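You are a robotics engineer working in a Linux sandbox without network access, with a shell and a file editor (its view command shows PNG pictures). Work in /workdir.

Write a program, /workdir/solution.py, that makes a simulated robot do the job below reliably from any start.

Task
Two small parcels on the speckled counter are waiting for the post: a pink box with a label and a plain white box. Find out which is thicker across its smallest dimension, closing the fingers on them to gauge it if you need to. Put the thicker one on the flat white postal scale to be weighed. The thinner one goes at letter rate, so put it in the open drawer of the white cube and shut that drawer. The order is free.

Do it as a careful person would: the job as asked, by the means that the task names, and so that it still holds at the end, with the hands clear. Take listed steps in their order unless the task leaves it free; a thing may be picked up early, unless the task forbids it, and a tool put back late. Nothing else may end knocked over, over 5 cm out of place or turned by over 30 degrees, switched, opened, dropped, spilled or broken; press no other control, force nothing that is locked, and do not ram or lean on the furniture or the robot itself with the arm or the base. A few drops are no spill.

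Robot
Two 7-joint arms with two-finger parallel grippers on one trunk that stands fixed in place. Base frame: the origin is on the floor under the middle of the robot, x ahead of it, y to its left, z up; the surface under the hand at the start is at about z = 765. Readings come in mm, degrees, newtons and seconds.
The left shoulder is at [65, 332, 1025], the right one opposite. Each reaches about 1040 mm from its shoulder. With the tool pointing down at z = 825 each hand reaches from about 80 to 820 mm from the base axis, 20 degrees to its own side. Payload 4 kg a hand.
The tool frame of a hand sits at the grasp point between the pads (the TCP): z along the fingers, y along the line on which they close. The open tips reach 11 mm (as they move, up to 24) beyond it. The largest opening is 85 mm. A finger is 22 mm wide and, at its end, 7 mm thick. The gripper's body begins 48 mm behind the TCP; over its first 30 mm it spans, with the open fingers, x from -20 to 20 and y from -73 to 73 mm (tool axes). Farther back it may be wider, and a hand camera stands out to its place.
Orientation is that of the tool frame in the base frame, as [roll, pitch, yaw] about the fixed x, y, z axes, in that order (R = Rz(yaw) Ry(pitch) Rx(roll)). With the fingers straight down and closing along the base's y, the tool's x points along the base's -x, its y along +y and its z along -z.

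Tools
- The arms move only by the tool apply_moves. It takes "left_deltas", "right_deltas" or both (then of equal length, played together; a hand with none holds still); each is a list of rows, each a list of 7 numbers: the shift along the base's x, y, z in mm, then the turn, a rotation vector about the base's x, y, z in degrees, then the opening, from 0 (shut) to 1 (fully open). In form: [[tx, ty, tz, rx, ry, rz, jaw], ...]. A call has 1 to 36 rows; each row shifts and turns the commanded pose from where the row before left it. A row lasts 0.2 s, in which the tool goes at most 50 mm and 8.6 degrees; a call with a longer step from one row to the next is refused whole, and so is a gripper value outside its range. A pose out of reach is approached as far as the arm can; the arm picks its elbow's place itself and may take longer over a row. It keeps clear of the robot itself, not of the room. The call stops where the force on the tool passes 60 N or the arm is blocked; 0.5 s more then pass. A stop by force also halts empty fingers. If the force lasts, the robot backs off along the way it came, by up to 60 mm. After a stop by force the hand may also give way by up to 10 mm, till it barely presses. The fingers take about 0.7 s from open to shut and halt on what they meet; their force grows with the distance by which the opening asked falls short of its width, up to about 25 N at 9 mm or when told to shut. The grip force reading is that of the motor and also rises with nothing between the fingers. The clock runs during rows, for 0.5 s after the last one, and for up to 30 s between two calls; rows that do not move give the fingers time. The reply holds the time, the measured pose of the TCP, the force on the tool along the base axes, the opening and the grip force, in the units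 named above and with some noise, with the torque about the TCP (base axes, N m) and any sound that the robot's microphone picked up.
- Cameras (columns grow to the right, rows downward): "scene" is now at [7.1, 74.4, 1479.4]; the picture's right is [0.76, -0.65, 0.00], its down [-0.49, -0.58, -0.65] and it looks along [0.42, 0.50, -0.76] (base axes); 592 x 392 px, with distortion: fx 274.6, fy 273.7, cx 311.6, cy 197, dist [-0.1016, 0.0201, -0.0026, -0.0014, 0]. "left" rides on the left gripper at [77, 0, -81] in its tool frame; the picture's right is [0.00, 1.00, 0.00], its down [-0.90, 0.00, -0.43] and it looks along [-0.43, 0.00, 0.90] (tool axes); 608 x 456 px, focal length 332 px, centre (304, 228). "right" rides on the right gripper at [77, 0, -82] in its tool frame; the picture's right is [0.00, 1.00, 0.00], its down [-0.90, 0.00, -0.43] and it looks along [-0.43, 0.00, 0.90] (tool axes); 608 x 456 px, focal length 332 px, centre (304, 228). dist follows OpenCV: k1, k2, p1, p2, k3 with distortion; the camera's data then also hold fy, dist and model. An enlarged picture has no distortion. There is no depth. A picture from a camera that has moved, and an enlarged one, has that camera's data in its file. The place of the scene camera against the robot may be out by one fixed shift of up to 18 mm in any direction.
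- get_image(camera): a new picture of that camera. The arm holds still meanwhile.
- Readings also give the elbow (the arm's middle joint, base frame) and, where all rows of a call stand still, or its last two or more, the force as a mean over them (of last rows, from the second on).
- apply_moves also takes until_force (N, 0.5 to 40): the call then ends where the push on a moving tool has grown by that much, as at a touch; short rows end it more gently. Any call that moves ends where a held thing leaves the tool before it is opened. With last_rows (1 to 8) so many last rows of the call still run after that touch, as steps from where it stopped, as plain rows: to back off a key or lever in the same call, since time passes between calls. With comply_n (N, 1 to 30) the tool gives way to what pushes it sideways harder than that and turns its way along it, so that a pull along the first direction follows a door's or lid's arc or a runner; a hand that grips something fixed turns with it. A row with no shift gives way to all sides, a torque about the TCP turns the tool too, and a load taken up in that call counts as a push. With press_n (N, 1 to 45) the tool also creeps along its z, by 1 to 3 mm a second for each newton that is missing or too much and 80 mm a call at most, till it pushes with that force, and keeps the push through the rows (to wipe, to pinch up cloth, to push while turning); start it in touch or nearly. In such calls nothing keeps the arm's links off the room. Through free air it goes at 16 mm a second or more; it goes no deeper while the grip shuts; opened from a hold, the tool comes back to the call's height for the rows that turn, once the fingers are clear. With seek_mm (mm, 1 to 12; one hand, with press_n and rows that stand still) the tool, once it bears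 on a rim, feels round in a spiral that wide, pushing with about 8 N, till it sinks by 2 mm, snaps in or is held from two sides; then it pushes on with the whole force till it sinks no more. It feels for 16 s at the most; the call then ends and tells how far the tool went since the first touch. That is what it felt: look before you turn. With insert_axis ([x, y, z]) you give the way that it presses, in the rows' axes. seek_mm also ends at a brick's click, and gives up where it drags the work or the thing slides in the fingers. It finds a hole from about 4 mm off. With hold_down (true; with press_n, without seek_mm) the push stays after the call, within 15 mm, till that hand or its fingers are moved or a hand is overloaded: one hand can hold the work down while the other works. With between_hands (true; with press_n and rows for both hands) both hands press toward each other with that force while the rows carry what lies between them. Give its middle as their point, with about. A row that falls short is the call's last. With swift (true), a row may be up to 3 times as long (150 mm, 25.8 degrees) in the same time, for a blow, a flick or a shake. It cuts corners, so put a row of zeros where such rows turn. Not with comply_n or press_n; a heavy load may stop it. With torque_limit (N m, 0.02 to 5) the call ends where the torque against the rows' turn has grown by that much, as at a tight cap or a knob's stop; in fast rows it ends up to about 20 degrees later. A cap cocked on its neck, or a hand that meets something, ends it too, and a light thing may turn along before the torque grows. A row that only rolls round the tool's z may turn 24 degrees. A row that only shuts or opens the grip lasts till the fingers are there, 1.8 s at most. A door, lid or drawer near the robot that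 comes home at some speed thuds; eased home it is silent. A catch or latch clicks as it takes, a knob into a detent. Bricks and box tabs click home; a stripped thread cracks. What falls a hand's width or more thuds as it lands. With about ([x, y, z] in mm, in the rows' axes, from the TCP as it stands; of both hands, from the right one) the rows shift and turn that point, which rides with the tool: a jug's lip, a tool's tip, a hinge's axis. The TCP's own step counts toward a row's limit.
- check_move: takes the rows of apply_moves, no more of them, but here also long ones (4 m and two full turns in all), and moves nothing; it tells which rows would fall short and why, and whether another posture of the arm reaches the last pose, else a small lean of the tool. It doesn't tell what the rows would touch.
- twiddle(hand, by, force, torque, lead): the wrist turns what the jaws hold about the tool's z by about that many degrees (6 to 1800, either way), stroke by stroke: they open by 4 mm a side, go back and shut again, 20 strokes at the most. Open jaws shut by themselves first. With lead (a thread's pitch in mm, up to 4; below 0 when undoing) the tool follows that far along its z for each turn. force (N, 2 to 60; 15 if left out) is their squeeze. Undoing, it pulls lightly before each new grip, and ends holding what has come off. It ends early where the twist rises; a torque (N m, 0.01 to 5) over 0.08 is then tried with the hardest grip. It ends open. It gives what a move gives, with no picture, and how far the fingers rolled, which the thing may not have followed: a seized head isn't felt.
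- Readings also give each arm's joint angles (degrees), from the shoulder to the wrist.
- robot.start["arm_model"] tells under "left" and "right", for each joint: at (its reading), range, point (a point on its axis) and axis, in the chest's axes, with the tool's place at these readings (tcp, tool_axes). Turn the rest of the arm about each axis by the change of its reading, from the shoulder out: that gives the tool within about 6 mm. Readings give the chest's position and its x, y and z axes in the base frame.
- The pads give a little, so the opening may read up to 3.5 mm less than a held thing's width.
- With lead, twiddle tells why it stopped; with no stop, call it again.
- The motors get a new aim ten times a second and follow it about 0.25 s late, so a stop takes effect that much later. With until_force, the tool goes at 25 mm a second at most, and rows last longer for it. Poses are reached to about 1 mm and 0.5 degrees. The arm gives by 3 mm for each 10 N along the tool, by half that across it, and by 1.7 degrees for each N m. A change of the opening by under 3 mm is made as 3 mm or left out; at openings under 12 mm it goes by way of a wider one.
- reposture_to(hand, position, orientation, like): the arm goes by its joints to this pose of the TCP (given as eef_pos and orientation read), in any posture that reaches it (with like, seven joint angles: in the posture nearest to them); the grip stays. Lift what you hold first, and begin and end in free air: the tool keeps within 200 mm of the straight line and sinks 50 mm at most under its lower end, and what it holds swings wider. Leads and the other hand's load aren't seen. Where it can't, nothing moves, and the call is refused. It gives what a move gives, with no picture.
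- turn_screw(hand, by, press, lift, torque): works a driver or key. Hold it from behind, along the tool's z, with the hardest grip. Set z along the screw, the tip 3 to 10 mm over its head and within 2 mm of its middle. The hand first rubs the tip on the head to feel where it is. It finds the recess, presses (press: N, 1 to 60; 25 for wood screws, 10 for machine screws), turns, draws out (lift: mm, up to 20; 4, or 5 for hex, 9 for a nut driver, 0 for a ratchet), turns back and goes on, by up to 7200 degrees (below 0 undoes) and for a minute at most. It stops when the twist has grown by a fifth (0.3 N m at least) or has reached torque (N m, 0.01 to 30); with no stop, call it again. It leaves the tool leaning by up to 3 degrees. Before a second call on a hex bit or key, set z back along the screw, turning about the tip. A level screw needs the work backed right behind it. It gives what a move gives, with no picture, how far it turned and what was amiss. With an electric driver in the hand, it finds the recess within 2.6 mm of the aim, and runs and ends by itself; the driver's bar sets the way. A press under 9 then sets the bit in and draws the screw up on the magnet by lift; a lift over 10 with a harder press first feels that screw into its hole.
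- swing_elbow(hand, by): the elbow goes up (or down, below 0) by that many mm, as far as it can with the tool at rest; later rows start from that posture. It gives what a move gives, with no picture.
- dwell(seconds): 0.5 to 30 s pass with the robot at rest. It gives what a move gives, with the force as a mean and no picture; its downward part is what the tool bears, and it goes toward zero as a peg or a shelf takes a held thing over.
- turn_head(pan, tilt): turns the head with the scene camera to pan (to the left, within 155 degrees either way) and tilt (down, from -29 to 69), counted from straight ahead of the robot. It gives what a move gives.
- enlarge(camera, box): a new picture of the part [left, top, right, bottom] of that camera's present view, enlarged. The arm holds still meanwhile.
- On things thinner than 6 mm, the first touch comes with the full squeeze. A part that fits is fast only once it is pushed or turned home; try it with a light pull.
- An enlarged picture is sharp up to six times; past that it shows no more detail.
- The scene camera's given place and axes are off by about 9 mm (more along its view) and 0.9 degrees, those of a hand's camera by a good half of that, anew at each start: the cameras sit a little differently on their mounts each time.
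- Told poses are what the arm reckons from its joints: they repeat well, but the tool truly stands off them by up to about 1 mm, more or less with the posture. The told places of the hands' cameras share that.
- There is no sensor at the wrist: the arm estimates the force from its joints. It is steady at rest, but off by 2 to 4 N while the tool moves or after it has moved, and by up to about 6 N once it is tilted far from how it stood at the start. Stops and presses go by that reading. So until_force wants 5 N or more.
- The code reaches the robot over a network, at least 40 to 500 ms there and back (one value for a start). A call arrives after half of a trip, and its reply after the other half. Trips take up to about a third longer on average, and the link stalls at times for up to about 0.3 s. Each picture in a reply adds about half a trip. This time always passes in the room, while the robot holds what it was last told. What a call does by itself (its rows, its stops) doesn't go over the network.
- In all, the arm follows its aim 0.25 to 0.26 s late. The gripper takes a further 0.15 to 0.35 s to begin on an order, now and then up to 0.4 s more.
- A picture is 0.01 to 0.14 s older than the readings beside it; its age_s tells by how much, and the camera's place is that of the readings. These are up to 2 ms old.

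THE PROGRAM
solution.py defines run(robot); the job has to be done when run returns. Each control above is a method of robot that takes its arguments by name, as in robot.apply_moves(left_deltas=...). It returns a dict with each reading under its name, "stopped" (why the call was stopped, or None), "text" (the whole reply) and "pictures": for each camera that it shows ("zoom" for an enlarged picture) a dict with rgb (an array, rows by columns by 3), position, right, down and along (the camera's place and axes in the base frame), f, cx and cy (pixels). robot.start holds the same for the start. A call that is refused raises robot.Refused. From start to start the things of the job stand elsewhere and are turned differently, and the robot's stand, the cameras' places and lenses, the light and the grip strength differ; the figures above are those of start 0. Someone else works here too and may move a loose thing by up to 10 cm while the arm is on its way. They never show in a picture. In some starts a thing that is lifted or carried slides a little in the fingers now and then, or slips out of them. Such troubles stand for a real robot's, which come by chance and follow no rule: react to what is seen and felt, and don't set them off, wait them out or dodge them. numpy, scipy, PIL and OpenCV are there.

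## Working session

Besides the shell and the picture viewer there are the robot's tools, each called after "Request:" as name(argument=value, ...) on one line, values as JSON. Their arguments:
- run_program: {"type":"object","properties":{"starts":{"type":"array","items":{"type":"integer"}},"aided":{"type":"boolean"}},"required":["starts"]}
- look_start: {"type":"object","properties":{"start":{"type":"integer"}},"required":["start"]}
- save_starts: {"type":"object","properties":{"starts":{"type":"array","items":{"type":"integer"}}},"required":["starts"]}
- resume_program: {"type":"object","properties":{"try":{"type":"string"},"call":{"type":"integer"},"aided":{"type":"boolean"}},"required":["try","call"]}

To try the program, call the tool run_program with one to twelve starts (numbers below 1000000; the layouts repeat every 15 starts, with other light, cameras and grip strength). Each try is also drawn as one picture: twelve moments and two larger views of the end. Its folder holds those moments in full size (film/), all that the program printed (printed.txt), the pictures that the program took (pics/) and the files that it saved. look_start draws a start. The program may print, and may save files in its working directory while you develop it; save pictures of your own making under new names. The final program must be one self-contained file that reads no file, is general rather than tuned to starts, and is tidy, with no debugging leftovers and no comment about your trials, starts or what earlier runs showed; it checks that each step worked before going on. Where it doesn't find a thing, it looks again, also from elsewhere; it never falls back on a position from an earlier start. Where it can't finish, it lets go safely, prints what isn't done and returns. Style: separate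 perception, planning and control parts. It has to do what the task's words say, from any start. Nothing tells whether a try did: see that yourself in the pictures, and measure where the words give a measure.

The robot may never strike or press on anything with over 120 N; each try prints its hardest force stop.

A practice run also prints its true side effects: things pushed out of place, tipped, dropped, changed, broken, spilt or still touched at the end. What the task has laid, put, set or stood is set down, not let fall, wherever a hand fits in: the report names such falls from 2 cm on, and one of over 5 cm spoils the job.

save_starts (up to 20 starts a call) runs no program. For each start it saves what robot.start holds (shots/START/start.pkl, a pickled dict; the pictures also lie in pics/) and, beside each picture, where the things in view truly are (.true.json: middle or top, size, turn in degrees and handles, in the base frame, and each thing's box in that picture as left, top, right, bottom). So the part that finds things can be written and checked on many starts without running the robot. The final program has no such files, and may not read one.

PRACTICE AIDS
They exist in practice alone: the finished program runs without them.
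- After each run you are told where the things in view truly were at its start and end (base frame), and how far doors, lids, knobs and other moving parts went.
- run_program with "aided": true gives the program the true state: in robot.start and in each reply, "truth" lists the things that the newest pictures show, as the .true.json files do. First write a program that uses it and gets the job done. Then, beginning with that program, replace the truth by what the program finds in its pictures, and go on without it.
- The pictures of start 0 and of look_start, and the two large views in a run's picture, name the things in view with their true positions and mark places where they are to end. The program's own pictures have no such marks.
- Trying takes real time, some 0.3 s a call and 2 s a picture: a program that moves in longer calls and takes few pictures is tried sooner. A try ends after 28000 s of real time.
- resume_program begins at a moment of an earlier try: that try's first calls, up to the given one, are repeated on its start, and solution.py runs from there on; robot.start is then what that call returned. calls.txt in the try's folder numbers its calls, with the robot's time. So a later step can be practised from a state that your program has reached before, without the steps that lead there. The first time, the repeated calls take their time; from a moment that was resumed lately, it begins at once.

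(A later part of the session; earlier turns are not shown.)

```bash
cd /workdir && ls && cat build.sh && wc -l src/*.py && cat src/a_head.py
```

```text
aided1.py
brief.py
build.sh
dev.py
edit.py
explib.py
geo.py
pics
qs.py
runs
sheet.py
shots
show.py
slips.py
solution.py
src
src_v1
start0
t1.py
t10.py
t11.py
t12.py
t13.py
t14.py
t15.py
t2.py
t3.py
t4.py
t5.py
t6.py
t7.py
t8.py
t9.py
test_drop.py
truth.py
viz
#!/bin/bash
cd /workdir
if [ "$1" = final ]; then cat src/[a-y]_*.py > solution.py; else cat src/[a-z]_*.py $1 > solution.py; fi
python3 -c "import ast;ast.parse(open('solution.py').read())" && wc -l solution.py
  306 src/a_head.py
  167 src/b_view.py
  114 src/c_fit.py
  153 src/d_find.py
  289 src/e_plan.py
  125 src/f_ctl.py
  387 src/g_job.py
   53 src/z_dev.py
 1594 total
"""Sort two parcels by thickness: the thicker onto the postal scale, the thinner into the drawer.

The left hand does the work and its camera does the looking. The parts are geometry, known shapes,
perception (pictures -> things), planning (things -> hand poses), control (poses -> robot calls)
and the job, which ties them together.
Lengths are in mm, angles in degrees, forces in N, all in the base frame unless said otherwise.
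"""
import itertools
from contextlib import suppress
from dataclasses import dataclass, replace
from functools import cached_property, partial

import cv2
import numpy as np
from scipy.optimize import least_squares
from scipy.spatial.transform import Rotation

# ======================================================================================================================
# Geometry
# ======================================================================================================================

UP = np.array([0.0, 0.0, 1.0])
LEVEL = np.array([1.0, 1.0, 0.0])
CORNERS = np.array(list(itertools.product((-0.5, 0.5), repeat=3)))
SHOULDER = np.array([65.0, 332.0, 1025.0])


def turn(axis, degrees):
    """Rotation matrix about 'x', 'y' or 'z'; for an array of angles, one matrix each."""
    vector = np.multiply.outer(degrees, np.eye(3)["xyz".index(axis)])
    return Rotation.from_rotvec(vector, degrees=True).as_matrix()


def bearing(vector):
    return float(np.degrees(np.arctan2(vector[1], vector[0])))


def wrap(angle):
    return (angle + 180) % 360 - 180


def span(a, b):
    """The distance between two points as seen from above."""
    return np.linalg.norm((a - b)[..., :2], axis=-1)


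@dataclass(frozen=True)
class Box:
    """A cuboid; the columns of axes are the directions of its three sizes."""
    centre: np.ndarray
    size: np.ndarray
    axes: np.ndarray

    @staticmethod
    def between(xs, ys, zs):
        bounds = np.sort(np.array([xs, ys, zs], float))
        return Box(bounds.mean(1), bounds[:, 1] - bounds[:, 0], np.eye(3))

    def to_world(self, points):
        return self.centre + np.asarray(points, float) @ self.axes.T

    def to_local(self, points):
        return (np.asarray(points, float) - self.centre) @ self.axes

    def placed(self, origin, axes):
        """This box, given in the frame (origin, axes), in that frame's parent."""
        return Box(origin + axes @ self.centre, self.size, axes @ self.axes)

    def seen_from(self, origin, axes):
        """The inverse of placed."""
        return Box(axes.T @ (self.centre - origin), self.size, axes.T @ self.axes)

    def covers(self, points, margin=0.0):
        """Whether points lie over or under this upright box, widened by the margin."""
        return (np.abs(self.to_local(points)) <= self.size / 2 + margin)[..., :2].all(-1)

    def upright(self):
        """The same cuboid with its most vertical axis last, pointing up, and its shorter side first."""
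        level = np.argsort(np.abs(self.axes[2]))[:2]
        return self.along(self.axes[:, min(level, key=self.size.__getitem__)], UP)

    def extent(self, direction):
        return float(np.abs(direction @ self.axes) @ self.size)

    def along(self, first, third):
        """The same cuboid with those of its axes first and last that lie nearest to these directions."""
        x, z = (max([*self.axes.T, *-self.axes.T], key=direction.dot) for direction in (first, third))
        axes = np.column_stack([x, np.cross(z, x), z])
        return Box(self.centre, np.abs(axes.T @ self.axes) @ self.size, axes)

    @property
    def corners(self):
        return self.to_world(CORNERS * self.size)

    @property
    def top(self):
        return float(self.corners[:, 2].max())

    @property
    def bottom(self):
        return float(self.corners[:, 2].min())

    @property
    def yaw(self):
        return bearing(self.axes[:, 0])

    @property
    def tilt(self):
        return float(np.degrees(np.arccos(min(1.0, np.abs(self.axes[2]).max()))))


def gaps(movers, obstacles, shifts=np.zeros((1, 3))):
    """For each shift of the moving boxes, their least gap to the obstacles along separating axes."""
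    ours, theirs = (np.array([box.axes.T for box in boxes]) for boxes in (movers, obstacles))
    ours, theirs = np.broadcast_arrays(ours[:, None], theirs[None])
    across = np.cross(ours[:, :, :, None], theirs[:, :, None]).reshape(*ours.shape[:2], 9, 3)
    axes = np.concatenate([ours, theirs, across + 1e-9], 2)
    axes /= np.linalg.norm(axes, axis=-1, keepdims=True)
    extent = (np.einsum("moak,mk->moa", np.abs(axes @ ours.swapaxes(2, 3)), [box.size / 2 for box in movers])
              + np.einsum("moak,ok->moa", np.abs(axes @ theirs.swapaxes(2, 3)), [box.size / 2 for box in obstacles]))
    offsets = np.array([[mover.centre - obstacle.centre for obstacle in obstacles] for mover in movers])
    apart = np.einsum("moak,mok->moa", axes, offsets)[..., None] + axes @ shifts.T
    return (np.abs(apart) - extent[..., None]).max(2).min((0, 1))


@dataclass(frozen=True)
class Pose:
    """A pose of the hand. Heading is the bearing of its camera side; at no tilt and roll the fingers point down."""
    position: np.ndarray
    heading: float
    tilt: float = 0.0
    roll: float = 0.0

    @staticmethod
    def of(position, axes):
        """The pose with these axes, its heading counted from the middle of the wrist's range."""
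        roll, pitch, yaw = Rotation.from_matrix(axes).as_euler("xyz", degrees=True)
        position = np.array(position, float)
        middle = bearing(position - SHOULDER)
        return Pose(position, middle + wrap(yaw - middle), -pitch, wrap(roll - 180))

    @cached_property
    def axes(self):
        return Rotation.from_euler("xyz", [self.roll + 180, -self.tilt, self.heading], degrees=True).as_matrix()

    @property
    def angles(self):
        return np.array([self.heading, self.tilt, self.roll])

    @property
    def twist(self):
        """How far the wrist is turned from the middle of its range."""
        return abs(self.heading - bearing(self.position - SHOULDER))

    def shifted(self, shift):
        return replace(self, position=self.position + shift)

    def at_height(self, height):
        return replace(self, position=self.position * LEVEL + UP * height)

    def carry(self, box):
        """A box that rides with the hand, in the base frame."""
        return box.placed(self.position, self.axes)

    def steps_to(self, goal, stride, swing=6.5):
        """Evenly spaced poses up to the goal, at most so many mm and degrees apart."""
        shift, change = goal.position - self.position, goal.angles - self.angles
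        count = int(np.ceil(max(np.linalg.norm(shift) / stride, np.linalg.norm(change) / swing, 1)))
        return [Pose(self.position + shift * share, *(self.angles + change * share))
                for share in np.arange(1, count + 1) / count]


# ======================================================================================================================
# Known shapes: the hand and the furniture. Their places come from the pictures.
# ======================================================================================================================

COUNTER_HEIGHT = 765.0
TRAVEL_HEIGHT = COUNTER_HEIGHT + 240  # the fingers pass over the drawer, the forearm under the lamp
MAX_OPENING = 85.0
WIDEST_GRASP = 75.0
MAX_TWIST = 150.0
UPPER_ARM, FOREARM, HAND_LENGTH = 421.0, 314.0, 310.0
SCALE_SIZE = np.array([170.0, 220.0, 17.0])
SCALE_PAN = Box.between((-73, 73), (-52, 88), (0, 9.5))  # in the scale's frame, whose display is towards -y
SCALE_DISPLAY = Box.between((-28, 28), (-98, -76), (8, 9))


def within_reach(pose):
    """Whether the arm gets to a pose with its elbow up and none of its joints near an end."""
    to_wrist = pose.position - HAND_LENGTH * pose.axes[:, 2] - SHOULDER
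    distance = np.linalg.norm(to_wrist)
    if not 250 < distance < UPPER_ARM + FOREARM - 10 or pose.twist + 0.7 * abs(pose.tilt) > MAX_TWIST:
        return False
    rise = np.arcsin(to_wrist[2] / distance) - np.arccos(
        (distance ** 2 + FOREARM ** 2 - UPPER_ARM ** 2) / (2 * distance * FOREARM))
    forearm = turn("z", bearing(to_wrist)) @ [np.cos(rise), 0, np.sin(rise)]
    return bool(forearm @ pose.axes[:, 2] > np.cos(np.radians(112)))


def finger_reach(opening):
    """How far the fingertips stand beyond the TCP."""
    return float(np.interp(opening, [0, 20, 40, 60, 72, 85], [24, 23.5, 21.5, 18, 15, 11]))


def hand_parts(opening):
    """The gripper and the wrist as boxes in the tool frame; the fingertips come first, then the rest of the fingers."""
    half, tip = opening / 2, finger_reach(opening)
    knuckle = np.interp(opening, [0, MAX_OPENING], [56, 75])
    return ([Box.between((-11, 11), (side * half, side * (half + 13)), (tip, tip - 38)) for side in (-1, 1)]
            + [Box.between((-19, 19), (side * half, side * (half + 32)), (tip - 36, -50)) for side in (-1, 1)]
            + [Box.between((-20, 20), (-knuckle, knuckle), (-46, -92)),  # linkage
               Box.between((-38, 38), (-38, 38), (-92, -260)),           # body
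               Box.between((-48, 48), (-48, 48), (-260, -360)),          # wrist joint
               Box.between((38, 99), (-15, 15), (-77, -125)),            # camera on its stalk
               Box.between((38, 78), (-48, 48), (-133, -162)),           # housing above the camera
               Box.between((-55, -38), (-15, 15), (-80, -120))])         # block opposite the camera


def finger_parts(opening):
    """What the hand's own camera may see of the gripper, as boxes in the tool frame."""
    inner, tip = max(opening / 2 - 22, 0), finger_reach(opening)
    links = [Box.between((-20, 20), (side * inner, side * 76), (tip - 50, -75)) for side in (-1, 1)]
    return hand_parts(opening)[:4] + links


@dataclass(frozen=True)
class Cube:
    """The white cube. Its frame starts on the counter under its middle; the lower drawer opens towards -x."""
    origin: np.ndarray
    yaw: float
    opening: float

    FRONT, FLOOR, RIM, HALF_INSIDE = -172.0, 21.0, 164.0, 136.0

    def to_world(self, points):
        return self.origin + np.asarray(points, float) @ turn("z", self.yaw).T

    def boxes(self, *bounds):
        return [Box.between(*each).placed(self.origin, turn("z", self.yaw)) for each in bounds]

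    @property
    def drawer_face(self):
        return self.FRONT - self.opening

    @property
    def drawer_middle(self):
        """Halfway along the part of the drawer that is open to the top."""
        return (self.drawer_face + 12 + self.FRONT) / 2

    @property
    def drawer_floor(self):
        inside = (-self.HALF_INSIDE, self.HALF_INSIDE)
        return self.boxes(((self.drawer_face + 12, self.drawer_face + 304), inside, (14, self.FLOOR)))[0]

    @property
    def parts(self):
        face = self.drawer_face
        return self.boxes(((face, face + 11), (-148, 148), (14, 170)),                       # drawer front
                          ((face - 31, face), (-35, 35), (85, 99)),                          # its handle
                          ((face, -160), (-144, -self.HALF_INSIDE), (14, self.RIM)),         # drawer sides
                          ((face, -160), (144, self.HALF_INSIDE), (14, self.RIM)),
                          ((-160, 160), (-162, -148), (0, 346)),                             # sides of the case
                          ((-160, 160), (162, 148), (0, 346)),
                          ((self.FRONT, 160), (-150, 150), (174, 346)),                      # upper drawer
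                          ((self.FRONT - 31, self.FRONT), (-35, 35), (245, 259)),            # its handle
                          ((-182, 160), (-179, 162), (346, 800)),                            # things on top
                          ((-420, 160), (118, 400), (285, 800)))                             # basket on the wall

    @staticmethod
    def outline(openings):
        """For each opening, the edges that show from above, ahead and the right, as pairs of points."""
        case = [((-160, -162, 0), (0, -162, 0)), ((0, -162, 0), (160, -162, 0)),
                ((-160, -162, 0), (-160, -162, 170)), ((-160, -162, 170), (-160, -162, 346)),
                ((-172, -148, 174), (-172, -148, 330)), ((-172, -148, 174), (-172, 0, 174))]
        sides = [((-160, y, z), (-160, y, z)) for y, z in ((-143, 16), (-143, 163), (-137, 163), (143, 163))]
        front = [((x, y, 170), (x, y + 148, 170)) for x in (-172, -163) for y in (-148, 0)]
        front += [((x, -148, 14), (x, -148, 170)) for x in (-171, -162)]
        slides = np.array([(0, 0)] * len(case) + [(1, 0)] * len(sides) + [(1, 1)] * len(front))
        return np.array(case + sides + front, float) - np.multiply.outer(openings, slides[..., None] * [1, 0, 0])


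@dataclass
class Scene:
    """Where the things were last seen; the parcels go by their colours."""
    cube: Cube
    scale: Box
    parcels: dict

    @property
    def pan(self):
        return SCALE_PAN.placed(self.scale.centre, self.scale.axes)

    def obstacles(self, apart_from=None, above=COUNTER_HEIGHT):
        """The things that stand higher than a surface at this level, but for one of the parcels."""
        others = [box for colour, box in self.parcels.items() if colour != apart_from]
        return [box for box in self.cube.parts + [self.scale] + others if box.top > above + 8]

    def ground(self, points):
        """The height of the surface that a parcel would rest on at these points."""
        surfaces = [self.scale, self.cube.drawer_floor]
        return np.select([box.covers(points) for box in surfaces], [box.top for box in surfaces], COUNTER_HEIGHT)

    def settled(self, box):
        """A parcel as it would stand if it came straight down on what is under it."""
        box = box.upright()
        return Box(box.centre * LEVEL + UP * (self.ground(box.centre) + box.size[2] / 2), box.size, turn("z", box.yaw))
```

```bash
cd /workdir && cat src/e_plan.py
```

```text
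# ======================================================================================================================
# Planning: hand poses and the ways between them. Each function returns None where it finds no room.
# ======================================================================================================================

LEAST_ROOM = 3.0
AMPLE_ROOM = 14.0
GRASP_DEPTH = 16.0  # of the TCP under a parcel's top
CARRY_HEIGHT = COUNTER_HEIGHT + 45  # of a carried parcel's foot: low, yet it may slide in the fingers
DRAW_BACK = 60.0

HOME = Pose(np.array([400.0, 380.0, 1100.0]), 90)
HOME_POSTURE = [-8, 5, 0, 90, 0, 85, -82]
RIGHT_HAND_REST = np.array([330.0, -400.0, 1120.0])
SURVEY = [Pose(np.array(position, float), *angles) for position, angles in [
    ((380, 450, 1100), (90, 0)), ((330, 180, 1100), (90, 0)), ((620, 130, 1100), (0, 0)), ((640, 420, 1100), (0, 12)),
    ((560, 60, 1100), (-90, 0)), ((500, 330, 1100), (-90, 0)), ((300, 450, 1080), (-90, -15))]]


def survey_poses(attempt):
    """Views over the whole counter from where nothing stands in the way; each further attempt looks from elsewhere."""
    shift = [(0, 0, 0), (60, -70, -50), (-50, -30, -70)][attempt % 3]
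    return [replace(pose.shifted(shift), heading=pose.heading * (1 - 0.2 * (attempt % 3))) for pose in SURVEY]


def room_at(pose, parts, obstacles, shifts=np.zeros((1, 3))):
    """The least gap between the obstacles and boxes that ride with the hand, for each shift of the hand."""
    return gaps([pose.carry(part) for part in parts], obstacles, shifts)


def has_room(poses, parts, obstacles, needed):
    """Whether the straight ways from pose to pose leave this much room."""
    return all(room_at(pose, parts, obstacles)[0] >= needed
               for start, goal in zip(poses, poses[1:]) for pose in start.steps_to(goal, 15, 10))


def close_views(scene, point):
    """Three poses that look down on a point of the counter from different sides."""
    poses = []
    for heading in (80, 0, -80):
        pose = Pose(point * LEVEL + turn("z", heading) @ [30, 0, 0] + UP * TRAVEL_HEIGHT, heading)
        pose = replace(pose, position=np.clip(pose.position, [260, -100, 0], [760, scene.cube.origin[1] - 200, 2000]))
        while room_at(pose, hand_parts(MAX_OPENING), scene.obstacles())[0] < 25:
            pose = pose.shifted([0, -10, 0])
        poses.append(pose)
    return poses


def drawer_views(cube):
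    """Three poses over the open drawer that between them see all of its floor."""
    across = cube.drawer_middle - 30
    return [Pose(cube.to_world([across, side, TRAVEL_HEIGHT - COUNTER_HEIGHT]), cube.yaw + 90, tilt)
            for side, tilt in ((-110, 12), (-55, 8), (10, 0))]


def side_view(cube):
    """A pose from which the drawer's side shows, however far it is open."""
    return Pose(cube.to_world([-290, -215, 265]), cube.yaw - 90, -5)


def plan_route(start, goal, parts, obstacles):
    """The shortest way with at most one corner that leaves ample room, or as much as its ends have."""
    needed = min(AMPLE_ROOM, *(room_at(pose, parts, obstacles)[0] - 1 for pose in (start, goal)))
    if needed < 1:
        return None
    height = max(start.position[2], goal.position[2])
    corners = [np.array([x, y, height]) for x in range(280, 700, 50) for y in range(-50, 700, 50)]
    corners.sort(key=lambda corner: span(corner, start.position) + span(corner, goal.position))
    routes = itertools.chain([[goal]], ([replace(end, position=corner), goal]
                                        for corner in corners for end in (goal, start)))
    return next((route for route in routes if all(map(within_reach, route[:-1]))
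                 and has_room([start] + route, parts, obstacles, needed)), None)


def plan_exit(pose, parts, obstacles, height):
    """The way back along the fingers and up towards a height, swerving where that gives more room; and its room."""
    drawn = -pose.axes[:, 2] * np.clip((height - pose.position[2]) / -pose.axes[2, 2], 0, DRAW_BACK)
    rise = max(height - pose.position[2] - drawn[2], 0)
    while rise > 10 and not within_reach(pose.shifted(drawn + UP * rise)):
        rise -= 10

    def way(swerve, begin, end):
        return np.array([0 * UP, drawn, drawn + UP * min(begin, rise),
                         drawn + swerve + UP * min(end, rise), drawn + swerve + UP * rise])

    def room(ways):
        shares = np.linspace(0, 1, 5)[:, None]
        shifts = ways[:, :-1, None] * (1 - shares) + ways[:, 1:, None] * shares
        return room_at(pose, parts, obstacles, shifts.reshape(-1, 3)).reshape(len(ways), -1)

    ways = way(0 * UP, 0, 0)[None]
    if room(ways)[0, 5:].min() < AMPLE_ROOM and rise > 0:
        swerves = sorted(itertools.product(range(-36, 37, 12), range(-36, 37, 12), [0]), key=np.linalg.norm)
        ways = np.array([way(np.array(swerve), *ramp) for swerve in swerves for ramp in ((0, 45), (20, 55), (0, 90))])
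    rooms = np.minimum(room(ways), AMPLE_ROOM)
    best = np.argmax(np.round(rooms[:, 5:].min(1) + rooms.mean(1), 1))
    corners = [shift for shift, last in zip(ways[best][1:], ways[best]) if np.linalg.norm(shift - last) > 1]
    return [pose.shifted(shift) for shift in corners], float(rooms[best].min())


@dataclass(frozen=True)
class Reach:
    """A pose among the things, with the way out from it; the way in is the same backwards."""
    pose: Pose
    opening: float
    way_out: list
    room: float


def best_reach(options, parts_for, obstacles, height):
    """Of options (cost, pose, opening), the cheapest once a lack of room is added to the cost."""
    def total(cost, room):
        return cost + 2 * max(AMPLE_ROOM - room, 0)

    placed = [(total(cost, room), cost, pose, opening) for cost, pose, opening in options
              if within_reach(pose) and within_reach(pose.shifted(-DRAW_BACK * pose.axes[:, 2]))
              for room in room_at(pose, parts_for(opening), obstacles) if room >= LEAST_ROOM]
    best, lowest = None, np.inf
    for bound, cost, pose, opening in sorted(placed, key=lambda option: option[0])[:25]:
        if bound >= lowest:
            break
        way_out, room = plan_exit(pose, parts_for(opening), obstacles, height)
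        if room >= LEAST_ROOM and total(cost, room) < lowest:
            best, lowest = Reach(pose, opening, way_out, room), total(cost, room)
    return best


def fingertips(pose, opening):
    return np.concatenate([pose.carry(part).corners for part in hand_parts(opening)[:2]])


def grasp_options(box):
    """Grasps from above across the narrower side, upright or leaning, central or not."""
    width, length, height = box.size
    for side, lean, share in itertools.product((1, -1), (0, 15, -15, 30, -30), (0, 0.25, -0.25)):
        closing, down = side * box.axes[:, 0], -box.axes[:, 2]
        along = np.cross(closing, down)
        pose = Pose.of(box.centre + share * length * along + (GRASP_DEPTH - height / 2) * down,
                       np.column_stack([along, closing, down]) @ turn("y", lean))
        pose = pose.shifted(down / down[2] * max(box.bottom + 3.5 - fingertips(pose, width)[:, 2].min(), 0))
        cost = 0.4 * np.hypot(pose.tilt, pose.roll) + 0.3 * abs(share * length) + 0.02 * pose.twist
        yield from with_openings(cost, pose, width)


def turning_options(box, label):
    """Slanting grasps that allow a quarter turn towards lying label up: the side that the hand leans to comes up."""
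    up = box.axes[:, 2]
    sides = [sense * box.axes[:, 1 - across] for across in (0, 1) for sense in (1, -1)
             if box.size[across] <= WIDEST_GRASP]
    for side, lean in itertools.product(sides, (45, 38, 52)):
        if label @ side < max(label @ other for other in sides) - 0.5:
            continue
        back = np.cos(np.radians(lean)) * up + np.sin(np.radians(lean)) * side
        closing = np.cross(min(up, side, key=box.extent), back)  # the camera is on top when the hand is lowest
        closing /= np.linalg.norm(closing)
        pose = Pose.of(box.centre, np.column_stack([np.cross(back, closing), closing, -back]))
        tips = fingertips(pose, box.extent(closing)) - box.centre
        drawn = max((3.5 - box.extent(top) / 2 - (tips @ top).min()) / (back @ top) for top in (up, side))
        yield from with_openings(0.3 * abs(lean - 45) + 0.05 * pose.twist, pose.shifted(back * max(drawn, 0)),
                                 box.extent(closing))


def with_openings(cost, pose, width):
    return [(cost - 0.01 * opening, pose, opening)
            for opening in {min(width + spare, MAX_OPENING) for spare in (36, 22, 13)}]


def plan_grasp(scene, colour, options_for=grasp_options):
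    box = scene.parcels[colour]
    return best_reach(options_for(box), hand_parts, scene.obstacles(colour, box.bottom) + [box], TRAVEL_HEIGHT)


def plan_drag(scene, colour):
    """For a hemmed-in parcel: where the shut fingertips press on its top, and the shift that draws it free."""
    box = scene.parcels[colour]
    obstacles = scene.obstacles(colour, box.bottom)
    shifts = np.array([turn("z", angle) @ [length, 0, 0] for length in (25, 50) for angle in range(0, 360, 30)])
    before, halfway, after = (gaps([box], obstacles, share * shifts) for share in (0, 0.5, 1))
    shift = shifts[np.argmax(np.where(halfway > before - 1, np.minimum(after, 45), -np.inf))]

    def options():
        for heading, tilt, share in itertools.product(range(-180, 180, 45), (0, 15, 30), (0, 0.3)):
            spot = box.to_world(UP * box.size / 2) + share * box.size[0] * shift / np.linalg.norm(shift)
            pose = Pose.of(spot, Pose(spot, heading, -tilt).axes)
            pose = pose.shifted(-pose.axes[:, 2] * finger_reach(0) + UP * 11 * np.sin(np.radians(tilt)))
            if has_room([pose, pose.shifted(shift)], hand_parts(0), obstacles, LEAST_ROOM):
                yield 0.3 * tilt + 10 * share + 0.02 * pose.twist, pose, 0

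    touch = best_reach(options(), hand_parts, obstacles, TRAVEL_HEIGHT)
    return touch and (touch, shift)


def hover_over(reach, box):
    """The pose on the way in at which the fingertips are still just clear of the parcel's top."""
    sunk = box.size[2] / 2 - box.to_local(fingertips(reach.pose, reach.opening))[:, 2].min()
    back = -reach.pose.axes[:, 2]
    return reach.pose.shifted(back * min((sunk + 18) / (back @ box.axes[:, 2]), DRAW_BACK))


@dataclass(frozen=True)
class Place:
    """Somewhere to set a parcel down."""
    name: str
    surface: Box
    spots: list                # each a cost, a point for the parcel's middle and a heading for the hand
    rim: float                 # the height at which the parcel's foot comes in over the place
    way_in: np.ndarray = None  # from over a spot to where the parcel waits before it comes in

    def bears(self, box):
        return self.surface.covers(box.corners, 4).all() and abs(box.bottom - self.surface.top) < 8 and box.tilt < 6


def on_the_scale(scene):
    """The parcel comes in low over the front edge, long side first, so that it would not topple should it slip."""
    pan, facing = scene.pan, scene.scale.axes[:, 0] * np.sign(scene.scale.axes[0, 0])
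    spots = [(0.5 * abs(y) + 0.1 * abs(twist), pan.to_world([0, y, 0]), bearing(facing) + twist)
             for y in (0, -15) for twist in (0, 90, -90, 180)]
    return Place("on the scale", pan, spots, pan.top + 10, -facing * (SCALE_SIZE[0] / 2 + 62))


def in_the_drawer(scene):
    cube = scene.cube
    spots = [(0.2 * abs(x) + 0.05 * abs(y + 25) + 0.1 * abs(heading - 90),
              cube.to_world([cube.drawer_middle + x, y, 0]), cube.yaw + heading)
             for x in (0, -7, -14) for y in (-25, -55, 5, 35) for heading in (90, 0, -90)]
    return Place("in the drawer", cube.drawer_floor, spots, COUNTER_HEIGHT + cube.RIM + 40,
                 cube.to_world([0, -265, 0]) - cube.origin)


def on_the_counter(scene, colour, hand, twist):
    """Free spots of the counter, the best with room for the hand to slant both ways, at this twist to its heading."""
    x, y, _ = scene.cube.origin
    surface = Box.between((max(x - 370, 290), x), (150, y - 260), (COUNTER_HEIGHT - 10, COUNTER_HEIGHT))
    points, obstacles = grid(COUNTER_HEIGHT, 30).reshape(-1, 3), scene.obstacles(colour)
    points = points[surface.covers(points, -30) & ~np.any([box.covers(points, 75) for box in obstacles], 0)]
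    spots = []
    for heading in (90, 65, 115, 40):
        slants = [Pose(55 * UP, side, -45) for side in (heading, heading - 180)]
        slants += [pose.shifted(-DRAW_BACK * pose.axes[:, 2]) for pose in slants]
        rooms = np.min([room_at(pose, hand_parts(MAX_OPENING), obstacles, points) for pose in slants], 0)
        for point, room in zip(points, rooms):
            strained = not all(within_reach(replace(pose.shifted(point), tilt=-55)) for pose in slants)
            cost = 0.03 * span(point, hand.position) + max(30 - room, 0) + 30 * strained
            spots += [(cost + 0.02 * abs(side + twist - hand.heading), point, side + twist)
                      for side in (heading, heading - 180)]
    return Place("on the counter", surface, sorted(spots, key=lambda spot: spot[0])[:80], CARRY_HEIGHT)


def plan_release(scene, colour, place, held):
    """Where the hand stands when the parcel that it holds rests on the place, with its third axis up."""
    def options():
        for cost, spot, heading in place.spots:
            axes = turn("z", heading - bearing(held.axes[0])) @ held.axes.T
            middle = spot * LEVEL + UP * (place.surface.top + held.size[2] / 2)
            pose = Pose.of(middle - axes @ held.centre, axes)
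            yield cost + 0.01 * pose.twist, pose, min(held.size[0] + 13, MAX_OPENING)

    return best_reach(options(), lambda opening: hand_parts(opening) + [held],
                      scene.obstacles(colour, place.surface.top), place.rim + height_over_foot(held))


def height_over_foot(held):
    return held.size[2] / 2 - held.axes[:, 2] @ held.centre


def plan_carry(scene, colour, held, start, goal):
    """A low way for a held parcel, if it can be had one from which it would fall on nothing but the counter."""
    parts, obstacles = hand_parts(held.size[0]) + [held], scene.obstacles(colour)
    fallen = replace(held, centre=held.centre - start.axes[2] * (start.carry(held).bottom - COUNTER_HEIGHT))
    route = None
    if all(scene.ground(pose.position) == COUNTER_HEIGHT for pose in (start, goal)):
        route = plan_route(start, goal, parts + [fallen], obstacles)
    route = route or plan_route(start, goal, parts, obstacles)
    if route is None:
        high = [pose.at_height(TRAVEL_HEIGHT + 20) for pose in (start, goal)]
        over = plan_route(*high, parts, obstacles)
        route = over and [high[0]] + over + [goal]
    return route


def plan_push(cube):
    """For shutting the drawer with the fingertips beside its handle: the way there, and the pose when it is home."""
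    tilt = 55
    tips = finger_reach(0) * np.sin(np.radians(tilt)) + 11 * np.cos(np.radians(tilt))
    before = cube.drawer_face - tips - 20
    ready = Pose(cube.to_world([before, -70, 120]), cube.yaw, tilt)
    home = replace(ready, position=cube.to_world([cube.FRONT - tips, -70, 120]))
    return [ready.at_height(TRAVEL_HEIGHT), ready], home
```

```bash
cd /workdir && cat src/f_ctl.py
```

```text
# ======================================================================================================================
# Control: the robot's calls
# ======================================================================================================================

MAX_ROWS = 36
FAST, CAREFUL, SLOW, CREEP = 36.0, 16.0, 5.0, 2.0  # mm a row
SQUEEZE = 3.2  # mm by which the opening asked falls short of a parcel's width: firm, yet light for a carton


class Setback(Exception):
    """A step did not work out; it may when it is tried afresh."""


class Arm:
    """The left arm with its gripper and camera."""

    def __init__(self, robot):
        self.robot, self.reading = robot, robot.start
        self.opening, self.holding = MAX_OPENING, False
        self.mount = np.zeros(6)

    @property
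    def pose(self):
        axes = Rotation.from_euler("xyz", self.reading["left_orientation"], degrees=True).as_matrix()
        return Pose.of(self.reading["left_eef_pos"], axes)

    @property
    def width(self):
        return self.reading["left_gripper_width"]

    @property
    def grip_force(self):
        return self.reading["left_gripper_force"]

    @property
    def force(self):
        return np.array(self.reading["left_contact_force"])

    def command(self, control, **arguments):
        try:
            self.reading = control(**arguments)
        except self.robot.Refused as refusal:
            raise Setback(f"the robot refused a move ({refusal})") from refusal

    def get_ready(self):
        """Takes the right hand out of the way and the left one home, with its elbow up and its wrist unwound."""
        rows = 14
        left = [*(HOME.position - self.pose.position), 0, 0, (HOME.heading - self.pose.heading - 90) % 360 - 270]
        right = [*(RIGHT_HAND_REST - self.reading["right_eef_pos"]), 0, 0, -70]
        self.command(self.robot.apply_moves, left_deltas=[[*(np.array(left) / rows).tolist(), 1]] * rows,
                     right_deltas=[[*(np.array(right) / rows).tolist(), 1]] * rows)
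        self.unwind()

    def unwind(self):
        """Goes home by the joints from high in free air."""
        self.command(self.robot.reposture_to, hand="left", position=HOME.position.tolist(),
                     orientation=[180, 0, HOME.heading], like=HOME_POSTURE)

    def look(self):
        picture = self.robot.get_image(camera="left")["pictures"]["left"]
        return View(picture, self.pose, self.width, self.mount)

    def move(self, poses, stride=FAST, **guard):
        """Goes through the poses in straight lines. Tells whether it ended early at a touch, given until_force."""
        track = [self.pose]
        for pose in poses:
            track += track[-1].steps_to(pose, stride)
        rows = [[*(b.position - a.position).tolist(),
                 *Rotation.from_matrix(b.axes @ a.axes.T).as_rotvec(degrees=True).tolist(), self.opening / MAX_OPENING]
                for a, b in zip(track, track[1:])]
        for first in range(0, len(rows), MAX_ROWS):
            self.command(self.robot.apply_moves, left_deltas=rows[first:first + MAX_ROWS], **guard)
            stopped = self.reading["stopped"] or ""
            if self.holding and (self.grip_force < 1.5 or "left the tool" in stopped):
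                self.holding = False
                raise Setback("it slipped out of the fingers")
            if "until_force" in guard and "as much as was asked" in stopped:
                return True
            if stopped:
                raise Setback(f"the arm {stopped}")
        if np.linalg.norm(self.pose.position - track[-1].position) > 10:
            raise Setback("the arm fell short of its aim")
        return False

    def feel_along(self, poses):
        """A guarded move through what should be free air."""
        if self.move(poses, SLOW, until_force=8):
            raise Setback("the hand touched something on its way")

    def touch(self, shift):
        """Creeps along a shift till the hand or its load bears on something. Tells whether it does."""
        return self.move([self.pose.shifted(shift)], CREEP, until_force=6)

    def push(self, goal, most):
        """Pushes on to a pose, unless that takes more than so much force. Tells whether it got there."""
        way = goal.position - self.pose.position
        for _ in range(4):
            if not self.move([goal], SLOW, until_force=14):
                return True
            if -self.force @ way / np.linalg.norm(way) > most:
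                break
        return False

    def set_opening(self, opening):
        self.opening, self.holding = float(np.clip(opening, 0, MAX_OPENING)), False
        self.command(self.robot.apply_moves, left_deltas=[[0, 0, 0, 0, 0, 0, self.opening / MAX_OPENING]])

    def gauge(self, expected):
        """Closes the fingers in small steps till they bear on something about this wide, and tells its width."""
        for opening in np.arange(min(expected + 6, self.opening - 3.3), expected - 8, -3.3):
            self.set_opening(opening)
            if self.grip_force > 1.5:
                return self.width + 0.25 * (self.width - self.opening)
        raise Setback("the fingers closed on nothing")

    def grip(self, expected):
        width = self.gauge(expected)
        if abs(width - self.opening - SQUEEZE) > 0.7:
            self.set_opening(width + 3.5)
            self.set_opening(width - SQUEEZE)
        if self.grip_force < 3:
            raise Setback("the fingers did not take hold")
        self.holding = True
```

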